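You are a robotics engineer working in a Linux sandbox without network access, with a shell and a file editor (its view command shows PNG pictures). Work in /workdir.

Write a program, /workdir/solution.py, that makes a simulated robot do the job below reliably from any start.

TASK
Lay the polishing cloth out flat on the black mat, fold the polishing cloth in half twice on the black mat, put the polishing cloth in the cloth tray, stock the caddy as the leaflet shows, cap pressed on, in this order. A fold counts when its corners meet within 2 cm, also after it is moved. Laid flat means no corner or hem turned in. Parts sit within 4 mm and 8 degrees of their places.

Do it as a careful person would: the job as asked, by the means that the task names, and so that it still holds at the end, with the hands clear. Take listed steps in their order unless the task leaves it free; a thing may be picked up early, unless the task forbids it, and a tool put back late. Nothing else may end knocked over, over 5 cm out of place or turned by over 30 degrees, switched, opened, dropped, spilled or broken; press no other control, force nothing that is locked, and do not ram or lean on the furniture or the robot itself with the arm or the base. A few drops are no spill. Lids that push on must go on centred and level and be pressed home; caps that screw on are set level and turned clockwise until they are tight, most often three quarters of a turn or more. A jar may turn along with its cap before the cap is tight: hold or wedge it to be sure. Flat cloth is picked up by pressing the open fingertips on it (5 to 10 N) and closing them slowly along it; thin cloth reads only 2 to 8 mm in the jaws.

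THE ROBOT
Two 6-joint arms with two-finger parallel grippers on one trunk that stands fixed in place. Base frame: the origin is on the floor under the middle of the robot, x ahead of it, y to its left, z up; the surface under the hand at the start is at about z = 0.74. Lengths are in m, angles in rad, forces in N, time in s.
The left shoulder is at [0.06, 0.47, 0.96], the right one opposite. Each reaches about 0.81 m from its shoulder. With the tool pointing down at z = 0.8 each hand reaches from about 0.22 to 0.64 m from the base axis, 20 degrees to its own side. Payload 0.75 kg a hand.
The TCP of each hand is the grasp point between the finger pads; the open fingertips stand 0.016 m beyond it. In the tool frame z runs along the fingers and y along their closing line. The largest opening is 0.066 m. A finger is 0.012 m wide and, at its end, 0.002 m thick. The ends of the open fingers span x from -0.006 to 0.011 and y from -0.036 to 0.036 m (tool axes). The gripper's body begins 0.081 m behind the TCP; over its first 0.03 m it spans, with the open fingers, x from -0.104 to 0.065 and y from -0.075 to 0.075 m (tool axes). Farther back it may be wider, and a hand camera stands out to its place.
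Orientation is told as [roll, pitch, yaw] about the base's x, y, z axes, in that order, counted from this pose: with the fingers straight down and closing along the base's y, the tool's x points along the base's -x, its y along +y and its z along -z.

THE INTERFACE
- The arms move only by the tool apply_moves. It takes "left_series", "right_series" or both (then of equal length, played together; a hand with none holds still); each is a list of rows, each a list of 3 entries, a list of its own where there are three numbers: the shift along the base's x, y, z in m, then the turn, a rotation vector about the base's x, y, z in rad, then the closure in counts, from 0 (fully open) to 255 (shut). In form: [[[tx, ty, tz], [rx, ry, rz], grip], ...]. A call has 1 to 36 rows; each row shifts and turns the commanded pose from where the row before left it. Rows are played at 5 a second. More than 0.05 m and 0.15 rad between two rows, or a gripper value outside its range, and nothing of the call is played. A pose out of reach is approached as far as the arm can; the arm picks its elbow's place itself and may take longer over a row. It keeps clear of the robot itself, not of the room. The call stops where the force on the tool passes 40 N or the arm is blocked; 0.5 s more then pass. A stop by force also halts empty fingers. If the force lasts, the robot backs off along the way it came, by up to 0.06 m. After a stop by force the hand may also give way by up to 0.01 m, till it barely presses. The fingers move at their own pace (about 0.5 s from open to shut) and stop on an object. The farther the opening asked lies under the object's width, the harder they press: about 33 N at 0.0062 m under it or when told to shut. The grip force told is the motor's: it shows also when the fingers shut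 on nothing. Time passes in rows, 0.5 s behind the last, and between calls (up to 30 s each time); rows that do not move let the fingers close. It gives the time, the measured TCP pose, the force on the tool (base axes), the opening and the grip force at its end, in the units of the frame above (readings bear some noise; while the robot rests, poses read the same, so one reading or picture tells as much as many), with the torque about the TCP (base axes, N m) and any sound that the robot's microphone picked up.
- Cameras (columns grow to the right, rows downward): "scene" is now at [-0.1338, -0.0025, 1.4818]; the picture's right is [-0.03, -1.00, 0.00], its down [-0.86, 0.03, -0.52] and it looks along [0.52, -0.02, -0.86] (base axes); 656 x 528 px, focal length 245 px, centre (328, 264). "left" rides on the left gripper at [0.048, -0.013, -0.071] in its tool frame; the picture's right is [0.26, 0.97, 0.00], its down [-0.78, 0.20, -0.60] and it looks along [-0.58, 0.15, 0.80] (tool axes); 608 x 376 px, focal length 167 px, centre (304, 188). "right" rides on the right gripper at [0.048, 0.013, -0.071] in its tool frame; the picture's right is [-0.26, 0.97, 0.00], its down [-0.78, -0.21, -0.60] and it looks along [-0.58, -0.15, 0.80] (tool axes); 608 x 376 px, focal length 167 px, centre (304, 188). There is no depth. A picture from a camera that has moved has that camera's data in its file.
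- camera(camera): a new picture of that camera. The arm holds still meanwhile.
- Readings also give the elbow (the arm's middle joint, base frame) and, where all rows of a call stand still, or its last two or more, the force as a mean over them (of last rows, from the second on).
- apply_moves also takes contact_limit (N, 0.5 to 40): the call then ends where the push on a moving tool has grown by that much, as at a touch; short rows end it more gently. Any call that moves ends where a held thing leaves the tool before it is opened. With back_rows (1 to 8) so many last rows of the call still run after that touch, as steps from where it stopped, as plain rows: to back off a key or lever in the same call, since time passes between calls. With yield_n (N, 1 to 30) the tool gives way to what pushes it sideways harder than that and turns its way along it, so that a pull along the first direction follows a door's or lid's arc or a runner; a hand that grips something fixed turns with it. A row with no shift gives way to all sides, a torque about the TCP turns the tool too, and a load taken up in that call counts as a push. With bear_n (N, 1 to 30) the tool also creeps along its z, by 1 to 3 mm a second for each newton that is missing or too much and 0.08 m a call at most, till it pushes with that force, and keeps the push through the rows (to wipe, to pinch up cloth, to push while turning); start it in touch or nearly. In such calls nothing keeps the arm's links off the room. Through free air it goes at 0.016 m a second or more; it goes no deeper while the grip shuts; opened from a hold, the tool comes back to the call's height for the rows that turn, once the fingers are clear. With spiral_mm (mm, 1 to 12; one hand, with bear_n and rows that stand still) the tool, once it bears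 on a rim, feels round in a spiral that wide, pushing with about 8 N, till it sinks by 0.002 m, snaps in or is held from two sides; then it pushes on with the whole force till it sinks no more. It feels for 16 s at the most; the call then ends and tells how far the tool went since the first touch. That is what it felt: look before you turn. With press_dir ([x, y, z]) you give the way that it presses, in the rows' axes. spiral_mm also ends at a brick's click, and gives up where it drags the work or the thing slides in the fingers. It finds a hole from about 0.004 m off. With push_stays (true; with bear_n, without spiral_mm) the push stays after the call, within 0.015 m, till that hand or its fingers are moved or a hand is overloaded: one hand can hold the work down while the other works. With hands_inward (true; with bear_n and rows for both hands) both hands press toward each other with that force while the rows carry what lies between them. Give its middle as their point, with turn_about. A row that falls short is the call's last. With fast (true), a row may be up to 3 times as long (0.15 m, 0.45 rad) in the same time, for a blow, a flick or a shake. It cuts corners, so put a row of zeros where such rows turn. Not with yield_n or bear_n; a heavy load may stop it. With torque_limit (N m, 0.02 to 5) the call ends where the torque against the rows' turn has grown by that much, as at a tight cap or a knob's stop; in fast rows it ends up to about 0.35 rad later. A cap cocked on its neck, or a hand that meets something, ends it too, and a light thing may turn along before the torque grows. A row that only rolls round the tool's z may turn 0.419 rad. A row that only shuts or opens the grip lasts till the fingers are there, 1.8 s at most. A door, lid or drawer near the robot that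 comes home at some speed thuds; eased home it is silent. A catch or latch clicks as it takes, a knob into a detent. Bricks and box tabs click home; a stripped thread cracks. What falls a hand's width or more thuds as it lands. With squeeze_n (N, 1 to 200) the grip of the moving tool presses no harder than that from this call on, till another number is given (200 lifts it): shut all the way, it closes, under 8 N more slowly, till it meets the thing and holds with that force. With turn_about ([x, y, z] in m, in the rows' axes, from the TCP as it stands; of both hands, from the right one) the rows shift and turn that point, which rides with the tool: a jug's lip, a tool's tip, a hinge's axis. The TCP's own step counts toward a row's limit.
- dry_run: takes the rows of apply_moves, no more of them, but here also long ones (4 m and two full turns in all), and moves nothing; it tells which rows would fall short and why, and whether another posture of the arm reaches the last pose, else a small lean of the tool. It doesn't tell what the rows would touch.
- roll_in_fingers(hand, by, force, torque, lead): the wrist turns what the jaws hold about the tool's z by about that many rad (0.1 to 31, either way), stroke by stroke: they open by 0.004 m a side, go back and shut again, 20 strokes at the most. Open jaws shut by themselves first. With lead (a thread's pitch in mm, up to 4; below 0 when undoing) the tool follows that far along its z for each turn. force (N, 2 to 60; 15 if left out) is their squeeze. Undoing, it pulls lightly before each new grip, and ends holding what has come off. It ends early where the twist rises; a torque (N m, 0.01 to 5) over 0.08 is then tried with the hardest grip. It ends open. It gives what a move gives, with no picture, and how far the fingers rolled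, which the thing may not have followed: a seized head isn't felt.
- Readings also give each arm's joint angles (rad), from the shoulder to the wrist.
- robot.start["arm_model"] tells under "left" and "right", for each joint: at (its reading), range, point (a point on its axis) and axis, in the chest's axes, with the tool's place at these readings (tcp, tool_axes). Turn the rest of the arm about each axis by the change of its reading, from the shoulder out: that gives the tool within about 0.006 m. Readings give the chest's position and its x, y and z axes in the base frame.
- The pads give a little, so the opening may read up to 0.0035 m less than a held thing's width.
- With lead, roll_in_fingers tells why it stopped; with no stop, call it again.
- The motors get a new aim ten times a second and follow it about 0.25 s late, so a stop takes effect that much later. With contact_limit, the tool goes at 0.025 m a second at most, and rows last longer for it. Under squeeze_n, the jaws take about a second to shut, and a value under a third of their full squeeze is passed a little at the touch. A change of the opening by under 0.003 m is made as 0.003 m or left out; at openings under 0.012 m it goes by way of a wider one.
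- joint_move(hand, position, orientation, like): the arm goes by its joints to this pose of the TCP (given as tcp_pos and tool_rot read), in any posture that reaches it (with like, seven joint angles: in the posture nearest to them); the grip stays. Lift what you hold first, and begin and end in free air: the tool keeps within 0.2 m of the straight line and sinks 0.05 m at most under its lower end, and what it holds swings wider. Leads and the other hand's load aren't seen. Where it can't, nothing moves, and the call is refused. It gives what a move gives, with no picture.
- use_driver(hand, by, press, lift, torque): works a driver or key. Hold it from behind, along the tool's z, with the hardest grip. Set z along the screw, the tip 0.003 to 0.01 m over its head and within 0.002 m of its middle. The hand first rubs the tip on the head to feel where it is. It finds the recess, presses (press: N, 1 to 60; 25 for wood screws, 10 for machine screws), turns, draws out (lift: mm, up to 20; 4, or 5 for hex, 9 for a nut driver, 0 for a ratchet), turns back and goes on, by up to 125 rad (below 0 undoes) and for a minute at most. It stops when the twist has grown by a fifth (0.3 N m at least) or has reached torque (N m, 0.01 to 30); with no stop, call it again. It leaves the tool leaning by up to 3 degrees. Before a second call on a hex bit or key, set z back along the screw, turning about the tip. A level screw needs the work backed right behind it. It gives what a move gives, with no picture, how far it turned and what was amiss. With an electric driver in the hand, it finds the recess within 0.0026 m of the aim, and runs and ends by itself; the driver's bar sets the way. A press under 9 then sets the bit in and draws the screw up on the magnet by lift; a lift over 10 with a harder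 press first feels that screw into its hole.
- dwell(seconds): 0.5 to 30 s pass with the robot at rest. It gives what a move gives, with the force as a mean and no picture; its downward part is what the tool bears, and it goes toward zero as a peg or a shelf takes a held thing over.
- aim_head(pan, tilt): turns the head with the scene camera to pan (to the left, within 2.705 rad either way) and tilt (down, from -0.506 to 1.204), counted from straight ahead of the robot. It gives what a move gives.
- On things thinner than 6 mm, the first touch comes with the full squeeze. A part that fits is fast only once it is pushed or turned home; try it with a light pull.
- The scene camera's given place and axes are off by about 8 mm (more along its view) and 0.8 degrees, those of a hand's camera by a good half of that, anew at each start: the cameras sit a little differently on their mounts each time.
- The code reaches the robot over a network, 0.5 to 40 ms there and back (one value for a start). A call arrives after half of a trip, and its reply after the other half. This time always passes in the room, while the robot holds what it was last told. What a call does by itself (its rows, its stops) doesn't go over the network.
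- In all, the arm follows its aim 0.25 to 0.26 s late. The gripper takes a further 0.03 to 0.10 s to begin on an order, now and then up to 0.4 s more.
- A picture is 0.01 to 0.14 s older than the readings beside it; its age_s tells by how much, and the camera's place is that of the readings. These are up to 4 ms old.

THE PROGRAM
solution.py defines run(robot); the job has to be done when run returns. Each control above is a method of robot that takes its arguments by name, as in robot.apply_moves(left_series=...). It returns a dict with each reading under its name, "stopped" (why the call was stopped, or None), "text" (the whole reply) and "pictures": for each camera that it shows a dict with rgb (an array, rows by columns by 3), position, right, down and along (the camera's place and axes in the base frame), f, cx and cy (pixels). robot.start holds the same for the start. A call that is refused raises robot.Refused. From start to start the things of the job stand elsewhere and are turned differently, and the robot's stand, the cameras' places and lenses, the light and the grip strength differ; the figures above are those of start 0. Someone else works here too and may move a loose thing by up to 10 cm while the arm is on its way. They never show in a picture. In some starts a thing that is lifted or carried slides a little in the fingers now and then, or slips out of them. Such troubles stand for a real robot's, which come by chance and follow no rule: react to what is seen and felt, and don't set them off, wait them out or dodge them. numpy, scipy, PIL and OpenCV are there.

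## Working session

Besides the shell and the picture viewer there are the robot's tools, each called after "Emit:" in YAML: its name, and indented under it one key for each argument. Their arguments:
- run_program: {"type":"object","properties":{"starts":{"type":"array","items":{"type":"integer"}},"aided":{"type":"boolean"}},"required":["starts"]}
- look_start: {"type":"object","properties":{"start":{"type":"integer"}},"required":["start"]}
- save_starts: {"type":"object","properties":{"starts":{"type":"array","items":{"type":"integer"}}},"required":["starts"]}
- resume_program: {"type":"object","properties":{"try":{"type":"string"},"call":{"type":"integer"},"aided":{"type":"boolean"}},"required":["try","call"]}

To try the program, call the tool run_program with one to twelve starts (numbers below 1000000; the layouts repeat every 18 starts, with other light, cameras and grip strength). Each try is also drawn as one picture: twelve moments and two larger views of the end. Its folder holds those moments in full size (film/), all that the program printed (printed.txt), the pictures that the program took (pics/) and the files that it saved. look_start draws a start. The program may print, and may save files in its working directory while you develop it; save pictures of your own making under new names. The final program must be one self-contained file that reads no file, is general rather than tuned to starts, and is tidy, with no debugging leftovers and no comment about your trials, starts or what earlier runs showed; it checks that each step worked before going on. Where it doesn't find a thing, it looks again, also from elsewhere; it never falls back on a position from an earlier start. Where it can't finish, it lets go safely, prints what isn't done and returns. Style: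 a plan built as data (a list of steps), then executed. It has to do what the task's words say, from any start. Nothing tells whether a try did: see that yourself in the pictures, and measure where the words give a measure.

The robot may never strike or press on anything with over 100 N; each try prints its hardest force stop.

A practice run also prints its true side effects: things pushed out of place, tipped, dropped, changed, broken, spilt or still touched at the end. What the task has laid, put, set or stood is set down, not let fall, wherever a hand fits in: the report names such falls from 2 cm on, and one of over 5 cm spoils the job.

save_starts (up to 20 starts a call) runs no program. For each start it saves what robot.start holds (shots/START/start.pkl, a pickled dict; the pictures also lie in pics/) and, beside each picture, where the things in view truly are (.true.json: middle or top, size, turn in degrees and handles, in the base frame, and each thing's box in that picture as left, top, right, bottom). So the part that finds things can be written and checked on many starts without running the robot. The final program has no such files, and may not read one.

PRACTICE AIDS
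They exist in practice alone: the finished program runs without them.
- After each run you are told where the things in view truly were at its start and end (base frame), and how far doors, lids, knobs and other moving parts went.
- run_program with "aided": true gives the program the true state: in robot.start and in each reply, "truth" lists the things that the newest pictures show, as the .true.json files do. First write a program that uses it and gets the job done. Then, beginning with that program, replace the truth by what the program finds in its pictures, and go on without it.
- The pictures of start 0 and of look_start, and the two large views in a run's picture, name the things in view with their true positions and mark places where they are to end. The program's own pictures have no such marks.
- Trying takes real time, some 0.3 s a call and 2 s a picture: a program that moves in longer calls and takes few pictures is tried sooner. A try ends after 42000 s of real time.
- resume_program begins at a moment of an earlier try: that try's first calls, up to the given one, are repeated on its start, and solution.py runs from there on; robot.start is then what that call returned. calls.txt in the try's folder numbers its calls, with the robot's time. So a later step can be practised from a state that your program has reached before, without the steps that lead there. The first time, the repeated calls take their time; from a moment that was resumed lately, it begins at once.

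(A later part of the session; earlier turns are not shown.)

Emit:
run_program:
  starts: [144,145,147,149,150,151,152,153,154,156,158,161]
  aided: true

```text
start 144: the program ran to its end; ended at 338 s after 212 calls; force stops 0; side effects: none; picture: runs/085_start144/film.png
truly, at the start (base frame, m): polishing cloth middle [0.363, 0.294, 0.754], its own corners [[0.311, 0.366, 0.741], [0.277, 0.201, 0.745], [0.458, 0.208, 0.755], [0.456, 0.375, 0.741]], 37% lying open; black mat top [0.455, -0.05, 0.742], turned -90.0 degrees; cloth tray top [0.365, -0.395, 0.744], turned -90.0 degrees; cleaning caddy middle [0.516, 0.227, 0.757], turned -81.0 degrees; dropper bottle middle [0.533, -0.288, 0.78], turned 96.0 degrees; dust blower middle [0.644, -0.338, 0.797], turned 45.0 degrees; swab tube middle [0.545, -0.378, 0.78], turned -37.0 degrees; dropper cap middle [0.367, -0.574, 0.75], turned 5.0 degrees; cloth tray middle [0.365, -0.395, 0.752], turned -90.0 degrees
truly, at the end (base frame, m): polishing cloth middle [0.363, -0.416, 0.75], its own corners [[0.304, -0.329, 0.745], [0.315, -0.33, 0.749], [0.309, -0.335, 0.758], [0.301, -0.338, 0.745]], 27% lying open; black mat top [0.455, -0.05, 0.742], turned -90.0 degrees; cloth tray top [0.365, -0.395, 0.744], turned -90.0 degrees; cleaning caddy middle [0.516, 0.227, 0.757], turned -81.0 degrees; dropper bottle middle [0.533, -0.288, 0.78], turned 96.0 degrees; dust blower middle [0.644, -0.338, 0.797], turned 45.0 degrees; swab tube middle [0.545, -0.378, 0.78], turned -37.0 degrees; dropper cap middle [0.367, -0.574, 0.75], turned 5.0 degrees; cloth tray middle [0.365, -0.395, 0.752], turned -90.0 degrees
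V 3
turn c127 free L [6, 2] R [3, 0] len [298, 296]
  halves 131 135 135 132 w 3.5 2.0
 gather low 13 -16 top 9 -17
 hang x -13 -14 1 26 y 8 6 -8 -6 z 29 22 24 35 worst 43
f2 c165 free x -8 3 6 -1 y 4 5 -6 -3 WORST 18
 picked x -8 4 6 -3 y 6 4 -8 -3 worst 20
tidy c195 free x -7 5 5 -2 y 6 4 -8 -2 WORST 19
 picked x -7 5 4 -3 y 7 4 -8 -2 worst 19
tray c212 free x -5 4 3 -2 y 6 3 -8 -2 WORST 17

start 145: the program ran to its end; ended at 462 s after 289 calls; force stops 0; side effects: none; picture: runs/085_start145/film.png
truly, at the start (base frame, m): polishing cloth middle [0.363, 0.262, 0.742], its own corners [[0.219, 0.43, 0.741], [0.197, 0.129, 0.738], [0.5, 0.102, 0.744], [0.522, 0.401, 0.741]], 100% lying open; black mat top [0.455, -0.05, 0.742], turned -90.0 degrees; cloth tray top [0.397, -0.404, 0.744], turned -90.0 degrees; cleaning caddy middle [0.551, 0.267, 0.756], turned -114.0 degrees; dropper bottle middle [0.555, -0.472, 0.78], turned 18.0 degrees; dust blower middle [0.697, -0.512, 0.797], turned 58.0 degrees; swab tube middle [0.541, -0.601, 0.78], turned 134.0 degrees; dropper cap middle [0.569, -0.357, 0.75], turned -67.0 degrees; cloth tray middle [0.397, -0.404, 0.752], turned -90.0 degrees
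truly, at the end (base frame, m): polishing cloth middle [0.394, -0.418, 0.749], its own corners [[0.32, -0.337, 0.745], [0.331, -0.338, 0.747], [0.326, -0.344, 0.75], [0.315, -0.36, 0.745]], 29% lying open; black mat top [0.455, -0.05, 0.742], turned -90.0 degrees; cloth tray top [0.397, -0.404, 0.744], turned -90.0 degrees; cleaning caddy middle [0.551, 0.267, 0.756], turned -114.0 degrees; dropper bottle middle [0.555, -0.472, 0.78], turned 18.0 degrees; dust blower middle [0.697, -0.512, 0.797], turned 58.0 degrees; swab tube middle [0.541, -0.601, 0.78], turned 134.0 degrees; dropper cap middle [0.569, -0.357, 0.75], turned -67.0 degrees; cloth tray middle [0.397, -0.404, 0.752], turned -90.0 degrees
V 0
turn c124 free L [4, -3] R [3, 1] len [300, 299]
  halves 130 132 138 128 w 3.5 2.0
 gather low 10 -23 top 29 -25
  halves 115 127 119 132 w 3.3 2.4
 gather low 25 -28 top 21 -25
  halves 116 128 125 130 w 8.4 3.1
 gather low 10 -8 top 12 -8
  halves 116 126 124 132 w 3.1 8.4
 gather low 23 -15 top 26 -17
 hang x -16 -10 10 16 y 3 0 -5 1 z 59 35 38 42 worst 36
f2 c237 free x -26 6 9 11 y 7 4 -8 -3 WORST 39
 picked x -19 8 6 5 y 16 1 -10 -8 worst 35
tidy c268 free x -20 8 7 5 y 14 2 -10 -7 WORST 36
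 picked x -19 9 8 3 y 13 2 -10 -6 worst 35
tray c289 free x -15 8 7 1 y 8 3 -8 -3 WORST 27

start 147: the program ran to its end; ended at 313 s after 204 calls; force stops 0; side effects: none; picture: runs/085_start147/film.png
truly, at the start (base frame, m): polishing cloth middle [0.396, 0.272, 0.743], its own corners [[0.224, 0.409, 0.741], [0.261, 0.109, 0.743], [0.56, 0.15, 0.751], [0.527, 0.436, 0.741]], 100% lying open; black mat top [0.455, -0.05, 0.742], turned -90.0 degrees; cloth tray top [0.388, -0.415, 0.744], turned -90.0 degrees; cleaning caddy middle [0.555, 0.283, 0.756], turned -100.0 degrees; dropper bottle middle [0.709, -0.347, 0.78], turned -117.0 degrees; dust blower middle [0.411, -0.589, 0.797], turned 131.0 degrees; swab tube middle [0.656, -0.523, 0.78], turned -160.0 degrees; dropper cap middle [0.55, -0.29, 0.75], turned 29.0 degrees; cloth tray middle [0.388, -0.415, 0.752], turned -90.0 degrees
truly, at the end (base frame, m): polishing cloth middle [0.387, -0.426, 0.749], its own corners [[0.304, -0.348, 0.745], [0.32, -0.347, 0.747], [0.315, -0.379, 0.752], [0.311, -0.365, 0.745]], 28% lying open; black mat top [0.455, -0.05, 0.742], turned -90.0 degrees; cloth tray top [0.388, -0.415, 0.744], turned -90.0 degrees; cleaning caddy middle [0.555, 0.283, 0.756], turned -100.0 degrees; dropper bottle middle [0.709, -0.347, 0.78], turned -117.0 degrees; dust blower middle [0.411, -0.589, 0.797], turned 131.0 degrees; swab tube middle [0.656, -0.523, 0.78], turned -160.0 degrees; dropper cap middle [0.55, -0.29, 0.75], turned 29.0 degrees; cloth tray middle [0.388, -0.415, 0.752], turned -90.0 degrees
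V 1
turn c118 free L [5, -4] R [5, 1] len [302, 302]
  halves 132 135 138 132 w 3.5 2.0
 gather low 14 -18 top 14 -20
 hang x -11 -12 9 13 y 3 9 -7 -6 z 33 26 26 33 worst 30
f2 c152 free x -14 2 9 3 y 1 11 -6 -5 WORST 23
 picked x -9 9 10 -10 y 3 8 -9 -2 worst 23
tidy c185 free x -8 10 11 -13 y 4 9 -9 -5 WORST 29
 picked x -7 11 12 -16 y 4 9 -8 -6 worst 32
tray c204 free x -5 12 13 -19 y 1 9 -7 -3 WORST 34

start 149: the program ran to its end; ended at 358 s after 229 calls; force stops 0; side effects: none; picture: runs/085_start149/film.png
truly, at the start (base frame, m): polishing cloth middle [0.409, 0.319, 0.741], its own corners [[0.254, 0.477, 0.741], [0.251, 0.175, 0.741], [0.555, 0.167, 0.742], [0.558, 0.467, 0.741]], 100% lying open; black mat top [0.455, -0.05, 0.742], turned -90.0 degrees; cloth tray top [0.38, -0.397, 0.744], turned -94.0 degrees; cleaning caddy middle [0.594, 0.324, 0.756], turned 98.0 degrees; dropper bottle middle [0.705, -0.269, 0.78], turned 14.0 degrees; dust blower middle [0.714, -0.375, 0.797], turned 174.0 degrees; swab tube middle [0.567, -0.531, 0.78], turned 108.0 degrees; dropper cap middle [0.612, -0.306, 0.75], turned 33.0 degrees; cloth tray middle [0.38, -0.397, 0.752], turned -94.0 degrees
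truly, at the end (base frame, m): polishing cloth middle [0.37, -0.406, 0.749], its own corners [[0.292, -0.331, 0.747], [0.306, -0.33, 0.749], [0.285, -0.358, 0.747], [0.299, -0.335, 0.745]], 28% lying open; black mat top [0.455, -0.05, 0.742], turned -90.0 degrees; cloth tray top [0.38, -0.397, 0.744], turned -94.0 degrees; cleaning caddy middle [0.594, 0.324, 0.756], turned 98.0 degrees; dropper bottle middle [0.705, -0.269, 0.78], turned 14.0 degrees; dust blower middle [0.714, -0.375, 0.797], turned 174.0 degrees; swab tube middle [0.567, -0.531, 0.78], turned 108.0 degrees; dropper cap middle [0.612, -0.306, 0.75], turned 33.0 degrees; cloth tray middle [0.38, -0.397, 0.752], turned -94.0 degrees
V 2
turn c113 free L [4, -4] R [3, -1] len [302, 301]
  halves 131 133 127 132 w 3.7 3.1
 gather low 17 -15 top 15 -17
  halves 132 136 130 130 w 4.8 3.1
 gather low 14 -13 top 11 -12
 hang x -11 -9 9 11 y 6 8 -9 -5 z 23 19 24 29 worst 25
f2 c175 free x -7 0 5 3 y 1 8 -6 -4 WORST 15
 picked x -5 4 3 -2 y 4 7 -8 -2 worst 15
tidy c208 free x -4 5 2 -2 y 4 6 -8 -2 WORST 14
 picked x -1 9 5 -13 y -1 1 -14 13 worst 32
tray c229 free x 4 7 9 -20 y -3 4 -10 10 WORST 35

start 150: the program ran to its end; ended at 373 s after 227 calls; force stops 0; side effects: none; picture: runs/085_start150/film.png
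truly, at the start (base frame, m): polishing cloth middle [0.333, 0.284, 0.739], its own corners [[0.195, 0.444, 0.712], [0.194, 0.141, 0.707], [0.476, 0.131, 0.744], [0.481, 0.433, 0.741]], 100% lying open; black mat top [0.455, -0.05, 0.742], turned -90.0 degrees; cloth tray top [0.365, -0.395, 0.744], turned -90.0 degrees; cleaning caddy middle [0.591, 0.314, 0.756], turned 40.0 degrees; dropper bottle middle [0.611, -0.399, 0.78], turned -141.0 degrees; dust blower middle [0.501, -0.579, 0.797], turned -57.0 degrees; swab tube middle [0.602, -0.299, 0.78], turned -66.0 degrees; cloth tray middle [0.365, -0.395, 0.752], turned -90.0 degrees
truly, at the end (base frame, m): polishing cloth middle [0.356, -0.014, 0.749], its own corners [[0.426, 0.072, 0.743], [0.426, 0.066, 0.745], [0.415, 0.071, 0.747], [0.398, 0.026, 0.743]], 28% lying open; black mat top [0.455, -0.05, 0.742], turned -90.0 degrees; cloth tray top [0.365, -0.395, 0.744], turned -90.0 degrees; cleaning caddy middle [0.591, 0.314, 0.756], turned 40.0 degrees; dropper bottle middle [0.611, -0.399, 0.78], turned -141.0 degrees; dust blower middle [0.501, -0.579, 0.797], turned -57.0 degrees; swab tube middle [0.602, -0.299, 0.78], turned -66.0 degrees; dropper cap middle [0.647, -0.464, 0.75], turned -48.0 degrees; cloth tray middle [0.365, -0.395, 0.752], turned -90.0 degrees
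V 0
turn c117 free L [4, -4] R [2, -1] len [302, 300]
  halves 133 134 127 131 w 3.9 2.2
 gather low 12 -17 top 10 -17
  halves 131 133 125 131 w 4.6 3.0
 gather low 8 -13 top 11 -12
  halves 131 133 128 134 w 3.3 8.9
 gather low 12 -14 top 14 -14
  halves 126 130 129 134 w 3.1 8.1
 gather low 12 -19 top 21 -26
 hang x -17 -8 12 12 y -14 13 -3 5 z 42 23 26 38 worst 35
f2 c227 free x -18 10 10 -1 y -33 13 7 12 WORST 54

start 151: the program ran to its end; ended at 478 s after 291 calls; force stops 0; side effects: none; picture: runs/085_start151/film.png
truly, at the start (base frame, m): polishing cloth middle [0.383, 0.274, 0.742], its own corners [[0.263, 0.46, 0.741], [0.201, 0.164, 0.74], [0.495, 0.096, 0.744], [0.547, 0.388, 0.775]], 100% lying open; black mat top [0.455, -0.05, 0.742], turned -90.0 degrees; cloth tray top [0.373, -0.416, 0.744], turned -93.0 degrees; cleaning caddy middle [0.571, 0.316, 0.756], turned 100.0 degrees; dropper bottle middle [0.59, -0.338, 0.78], turned 133.0 degrees; dust blower middle [0.572, -0.589, 0.797], turned -32.0 degrees; swab tube middle [0.599, -0.509, 0.78], turned -102.0 degrees; dropper cap middle [0.652, -0.345, 0.75], turned -81.0 degrees; cloth tray middle [0.373, -0.416, 0.752], turned -93.0 degrees
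truly, at the end (base frame, m): polishing cloth middle [0.369, -0.427, 0.748], its own corners [[0.307, -0.338, 0.745], [0.309, -0.342, 0.747], [0.294, -0.364, 0.749], [0.307, -0.358, 0.745]], 29% lying open; black mat top [0.455, -0.05, 0.742], turned -90.0 degrees; cloth tray top [0.373, -0.416, 0.744], turned -93.0 degrees; cleaning caddy middle [0.571, 0.316, 0.756], turned 100.0 degrees; dropper bottle middle [0.59, -0.338, 0.78], turned 133.0 degrees; dust blower middle [0.572, -0.589, 0.797], turned -32.0 degrees; swab tube middle [0.599, -0.509, 0.78], turned -102.0 degrees; dropper cap middle [0.652, -0.345, 0.75], turned -81.0 degrees; cloth tray middle [0.373, -0.416, 0.752], turned -93.0 degrees
V 2
turn c132 free L [5, -5] R [4, 2] len [302, 301]
  halves 136 133 140 136 w 1.9 1.9
 gather low 10 -11 top 14 -19
  halves 124 133 125 134 w 2.5 3.1
 gather low 12 -5 top 15 -32
  halves 129 124 125 136 w 2.8 3.7
 gather low 5 -23 top 13 -20
  halves 126 129 128 133 w 2.8 8.7
 gather low 4 -22 top 4 -22
 hang x -7 -1 0 7 y -5 -2 -2 9 z 45 27 36 59 worst 35
f2 c245 free x -14 13 10 -9 y -6 -5 -1 11 WORST 27
 picked x -13 13 10 -10 y -3 -5 -3 11 worst 28
tidy c273 free x -12 14 10 -11 y -3 -4 -3 10 WORST 28
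 picked x -10 15 11 -15 y -3 -4 -4 10 worst 32
tray c291 free x -7 13 9 -14 y -3 -3 -5 10 WORST 29

start 152: the program ran to its end; ended at 315 s after 214 calls; force stops 0; side effects: none; picture: runs/085_start152/film.png
truly, at the start (base frame, m): polishing cloth middle [0.363, 0.347, 0.741], its own corners [[0.224, 0.52, 0.741], [0.193, 0.219, 0.736], [0.493, 0.181, 0.742], [0.525, 0.482, 0.741]], 100% lying open; black mat top [0.455, -0.05, 0.742], turned -90.0 degrees; cloth tray top [0.375, -0.396, 0.744], turned -87.0 degrees; cleaning caddy middle [0.609, 0.339, 0.756], turned 52.0 degrees; dropper bottle middle [0.566, -0.418, 0.78], turned 56.0 degrees; dust blower middle [0.505, -0.565, 0.797], turned -72.0 degrees; swab tube middle [0.727, -0.376, 0.78], turned 8.0 degrees; dropper cap middle [0.556, -0.346, 0.75], turned 36.0 degrees; cloth tray middle [0.375, -0.396, 0.752], turned -87.0 degrees
truly, at the end (base frame, m): polishing cloth middle [0.378, -0.395, 0.749], its own corners [[0.301, -0.314, 0.745], [0.319, -0.314, 0.747], [0.312, -0.328, 0.751], [0.301, -0.33, 0.745]], 28% lying open; black mat top [0.455, -0.05, 0.742], turned -90.0 degrees; cloth tray top [0.375, -0.396, 0.744], turned -87.0 degrees; cleaning caddy middle [0.609, 0.339, 0.756], turned 52.0 degrees; dropper bottle middle [0.566, -0.418, 0.78], turned 56.0 degrees; dust blower middle [0.505, -0.565, 0.797], turned -72.0 degrees; swab tube middle [0.727, -0.376, 0.78], turned 8.0 degrees; dropper cap middle [0.556, -0.346, 0.75], turned 36.0 degrees; cloth tray middle [0.375, -0.396, 0.752], turned -87.0 degrees
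V 2
turn c128 free L [3, 2] R [2, 3] len [301, 300]
  halves 131 134 133 133 w 3.4 2.2
 gather low 14 -15 top 12 -15
 hang x -10 -9 7 12 y 8 11 -10 -10 z 29 24 25 33 worst 31
f2 c161 free x -11 5 6 1 y 6 8 -8 -5 WORST 22
 picked x -9 7 6 -4 y 7 7 -10 -5 worst 23
tidy c192 free x -9 8 6 -5 y 7 7 -10 -5 WORST 23
 picked x -8 8 6 -7 y 7 7 -10 -4 worst 22
tray c214 free x -8 8 7 -7 y 7 7 -11 -4 WORST 24

start 153: the program ran to its end; ended at 240 s after 159 calls; force stops 0; side effects: none; picture: runs/085_start153/film.png
truly, at the start (base frame, m): polishing cloth middle [0.35, 0.335, 0.74], its own corners [[0.223, 0.517, 0.741], [0.19, 0.22, 0.706], [0.468, 0.161, 0.743], [0.521, 0.458, 0.741]], 100% lying open; black mat top [0.455, -0.05, 0.742], turned -90.0 degrees; cloth tray top [0.394, -0.402, 0.744], turned -95.0 degrees; cleaning caddy middle [0.578, 0.24, 0.756], turned -138.0 degrees; dropper bottle middle [0.579, -0.333, 0.78], turned -178.0 degrees; dust blower middle [0.579, -0.467, 0.797], turned 62.0 degrees; swab tube middle [0.652, -0.556, 0.78], turned -134.0 degrees; dropper cap middle [0.582, -0.547, 0.75], turned -125.0 degrees; cloth tray middle [0.394, -0.402, 0.752], turned -95.0 degrees
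truly, at the end (base frame, m): polishing cloth middle [0.363, -0.017, 0.749], its own corners [[0.433, 0.068, 0.743], [0.438, 0.053, 0.745], [0.424, 0.065, 0.746], [0.382, 0.024, 0.744]], 28% lying open; black mat top [0.455, -0.05, 0.742], turned -90.0 degrees; cloth tray top [0.394, -0.402, 0.744], turned -95.0 degrees; cleaning caddy middle [0.578, 0.24, 0.756], turned -138.0 degrees; dropper bottle middle [0.579, -0.333, 0.78], turned -178.0 degrees; dust blower middle [0.579, -0.467, 0.797], turned 62.0 degrees; swab tube middle [0.652, -0.556, 0.78], turned -134.0 degrees; dropper cap middle [0.582, -0.547, 0.75], turned -125.0 degrees; cloth tray middle [0.394, -0.402, 0.752], turned -95.0 degrees
V 0
turn c124 free L [6, -1] R [4, 1] len [302, 300]
  halves 132 129 138 134 w 3.2 2.0
 gather low 18 -18 top 35 -34
 hang x -41 -5 23 24 y -4 13 -8 0 z 55 24 23 39 worst 72
f2 c159 free x -37 14 19 5 y -29 16 1 13 WORST 67

start 154: the program ran to its end; ended at 389 s after 242 calls; force stops 0; side effects: none; picture: runs/085_start154/film.png
truly, at the start (base frame, m): polishing cloth middle [0.418, 0.292, 0.743], its own corners [[0.298, 0.476, 0.741], [0.238, 0.181, 0.741], [0.534, 0.117, 0.744], [0.588, 0.389, 0.744]], 100% lying open; black mat top [0.455, -0.05, 0.742], turned -90.0 degrees; cloth tray top [0.408, -0.408, 0.744], turned -95.0 degrees; cleaning caddy middle [0.598, 0.298, 0.756], turned 126.0 degrees; dropper bottle middle [0.617, -0.411, 0.78], turned 164.0 degrees; dust blower middle [0.481, -0.591, 0.797], turned -20.0 degrees; swab tube middle [0.666, -0.576, 0.78], turned 98.0 degrees; dropper cap middle [0.685, -0.323, 0.75], turned 83.0 degrees; cloth tray middle [0.408, -0.408, 0.752], turned -95.0 degrees
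truly, at the end (base frame, m): polishing cloth middle [0.347, -0.034, 0.747], its own corners [[0.448, -0.009, 0.744], [0.452, 0.001, 0.746], [0.424, 0.046, 0.744], [0.397, 0.04, 0.743]], 31% lying open; black mat top [0.455, -0.05, 0.742], turned -90.0 degrees; cloth tray top [0.408, -0.408, 0.744], turned -95.0 degrees; cleaning caddy middle [0.598, 0.298, 0.756], turned 126.0 degrees; dropper bottle middle [0.617, -0.411, 0.78], turned 164.0 degrees; dust blower middle [0.481, -0.591, 0.797], turned -20.0 degrees; swab tube middle [0.666, -0.576, 0.78], turned 98.0 degrees; dropper cap middle [0.685, -0.323, 0.75], turned 83.0 degrees; cloth tray middle [0.408, -0.408, 0.752], turned -95.0 degrees
V 1
turn c128 free L [5, -2] R [5, -4] len [300, 300]
  halves 132 134 123 143 w 3.2 1.9
 gather low 14 -14 top 11 -16
  halves 127 130 126 129 w 8.1 2.7
 gather low 11 -12 top 18 -16
  halves 118 122 115 117 w 7.0 3.0
 gather low 8 -14 top 16 -12
  halves 117 123 115 118 w 7.6 3.0
 gather low 13 -16 top 12 -18
 hang x 2 -17 2 14 y 30 -35 -24 30 z 53 7 8 41 worst 82
f2 c242 free x -33 18 22 -6 y 20 -28 -18 26 WORST 71

start 156: the program ran to its end; ended at 410 s after 252 calls; force stops 0; side effects: none; picture: runs/085_start156/film.png
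truly, at the start (base frame, m): polishing cloth middle [0.349, 0.283, 0.74], its own corners [[0.189, 0.424, 0.716], [0.208, 0.123, 0.741], [0.51, 0.147, 0.742], [0.481, 0.448, 0.741]], 100% lying open; black mat top [0.455, -0.1, 0.742], turned -90.0 degrees; cloth tray top [0.368, -0.452, 0.744], turned -88.0 degrees; cleaning caddy middle [0.593, 0.322, 0.756], turned -171.0 degrees; dropper bottle middle [0.646, -0.459, 0.78], turned 123.0 degrees; dust blower middle [0.528, -0.578, 0.797], turned 176.0 degrees; swab tube middle [0.45, -0.627, 0.78], turned -31.0 degrees; cloth tray middle [0.368, -0.452, 0.752], turned -88.0 degrees
truly, at the end (base frame, m): polishing cloth middle [0.365, -0.087, 0.748], its own corners [[0.476, -0.07, 0.743], [0.462, -0.083, 0.755], [0.419, 0.008, 0.745], [0.404, 0.012, 0.743]], 32% lying open; black mat top [0.455, -0.1, 0.742], turned -90.0 degrees; cloth tray top [0.368, -0.452, 0.744], turned -88.0 degrees; cleaning caddy middle [0.593, 0.322, 0.756], turned -171.0 degrees; dropper bottle middle [0.646, -0.459, 0.78], turned 123.0 degrees; dust blower middle [0.528, -0.578, 0.797], turned 176.0 degrees; swab tube middle [0.45, -0.627, 0.78], turned -31.0 degrees; dropper cap middle [0.686, -0.524, 0.75], turned -96.0 degrees; cloth tray middle [0.368, -0.452, 0.752], turned -88.0 degrees
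V 1
turn c141 free L [6, -3] R [-1, 5] len [299, 292]
  halves 149 141 141 132 w 2.0 1.8
 gather low -7 -4 top 9 -13
  halves 144 140 140 132 w 1.7 2.0
 gather low 0 -4 top 6 -9
  halves 129 130 128 130 w 2.9 2.9
 gather low 10 -22 top 11 -26
  halves 136 141 130 134 w 7.0 8.4
 gather low 3 -6 top 11 -16
 hang x 2 -28 10 16 y 46 -43 -42 39 z 42 1 1 38 worst 102
f2 c252 free x -36 36 22 -21 y 45 -37 -50 41 WORST 112

start 158: the program ran to its end; ended at 326 s after 212 calls; force stops 0; side effects: none; picture: runs/085_start158/film.png
truly, at the start (base frame, m): polishing cloth middle [0.339, 0.299, 0.74], its own corners [[0.195, 0.463, 0.726], [0.191, 0.161, 0.712], [0.479, 0.142, 0.745], [0.492, 0.444, 0.741]], 100% lying open; black mat top [0.455, -0.05, 0.742], turned -90.0 degrees; cloth tray top [0.373, -0.397, 0.744], turned -94.0 degrees; cleaning caddy middle [0.558, 0.228, 0.757], turned 66.0 degrees; dropper bottle middle [0.442, -0.601, 0.78], turned -68.0 degrees; dust blower middle [0.59, -0.461, 0.797], turned 141.0 degrees; swab tube middle [0.623, -0.374, 0.78], turned 97.0 degrees; dropper cap middle [0.529, -0.528, 0.75], turned -117.0 degrees; cloth tray middle [0.373, -0.397, 0.752], turned -94.0 degrees
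truly, at the end (base frame, m): polishing cloth middle [0.367, -0.408, 0.749], its own corners [[0.296, -0.33, 0.745], [0.292, -0.335, 0.748], [0.286, -0.341, 0.751], [0.3, -0.347, 0.745]], 28% lying open; black mat top [0.455, -0.05, 0.742], turned -90.0 degrees; cloth tray top [0.373, -0.397, 0.744], turned -94.0 degrees; cleaning caddy middle [0.558, 0.228, 0.757], turned 66.0 degrees; dropper bottle middle [0.442, -0.601, 0.78], turned -68.0 degrees; dust blower middle [0.59, -0.461, 0.797], turned 141.0 degrees; swab tube middle [0.623, -0.374, 0.78], turned 97.0 degrees; dropper cap middle [0.529, -0.528, 0.75], turned -117.0 degrees; cloth tray middle [0.373, -0.397, 0.752], turned -94.0 degrees
V 3
turn c127 free L [6, -1] R [5, 1] len [303, 302]
  halves 132 135 137 142 w 3.4 1.8
 gather low 18 -17 top 14 -21
 hang x -13 -12 6 19 y -7 -1 2 6 z 28 21 27 35 worst 35
f2 c161 free x -11 7 3 1 y -9 -3 4 9 WORST 22
 picked x -12 6 4 2 y -6 -6 3 8 worst 21
tidy c190 free x -12 6 5 1 y -7 -5 3 8 WORST 21
 picked x -10 7 4 -1 y -8 -4 3 9 worst 20
tray c212 free x -9 8 3 -3 y -6 -3 1 8 WORST 17

start 161: the program ran to its end; ended at 451 s after 274 calls; force stops 0; side effects: none; picture: runs/085_start161/film.png
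truly, at the start (base frame, m): polishing cloth middle [0.363, 0.294, 0.754], its own corners [[0.311, 0.366, 0.741], [0.277, 0.201, 0.745], [0.458, 0.208, 0.755], [0.456, 0.375, 0.741]], 37% lying open; black mat top [0.455, -0.05, 0.742], turned -90.0 degrees; cloth tray top [0.405, -0.427, 0.744], turned -105.0 degrees; cleaning caddy middle [0.559, 0.204, 0.757], turned 107.0 degrees; dropper bottle middle [0.753, -0.406, 0.78], turned -103.0 degrees; dust blower middle [0.599, -0.289, 0.797], turned 49.0 degrees; swab tube middle [0.665, -0.5, 0.78], turned 71.0 degrees; dropper cap middle [0.749, -0.347, 0.75], turned 21.0 degrees; cloth tray middle [0.405, -0.427, 0.752], turned -105.0 degrees
truly, at the end (base frame, m): polishing cloth middle [0.385, -0.05, 0.749], its own corners [[0.419, -0.058, 0.743], [0.498, -0.118, 0.743], [0.43, 0.067, 0.752], [0.434, 0.045, 0.744]], 36% lying open; black mat top [0.455, -0.05, 0.742], turned -90.0 degrees; cloth tray top [0.405, -0.427, 0.744], turned -105.0 degrees; cleaning caddy middle [0.559, 0.204, 0.757], turned 107.0 degrees; dropper bottle middle [0.753, -0.406, 0.78], turned -103.0 degrees; dust blower middle [0.599, -0.289, 0.797], turned 49.0 degrees; swab tube middle [0.665, -0.5, 0.78], turned 71.0 degrees; dropper cap middle [0.749, -0.347, 0.75], turned 21.0 degrees; cloth tray middle [0.405, -0.427, 0.752], turned -105.0 degrees
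V 3
turn c161 free L [7, 1] R [5, 0] len [298, 296]
  halves 128 136 139 132 w 2.2 1.9
 gather low 24 -6 top 32 -18
  halves 133 132 129 136 w 2.2 9.6
 gather low -1 -9 top 0 -7
  halves 133 137 130 134 w 1.9 8.6
 gather low 5 -10 top 4 -7
  halves 140 139 133 144 w 1.9 1.9
 gather low -5 -16 top -4 -17
 hang x 9 -77 20 49 y 49 -68 -43 63 z 28 4 1 43 worst 185
f2 c274 free x -11 -26 53 -15 y 61 -42 -102 83 WORST 197
```

```bash
cd /workdir; ls
```

```text
dev
pics
runs
shots
solution.py
start0
v
```

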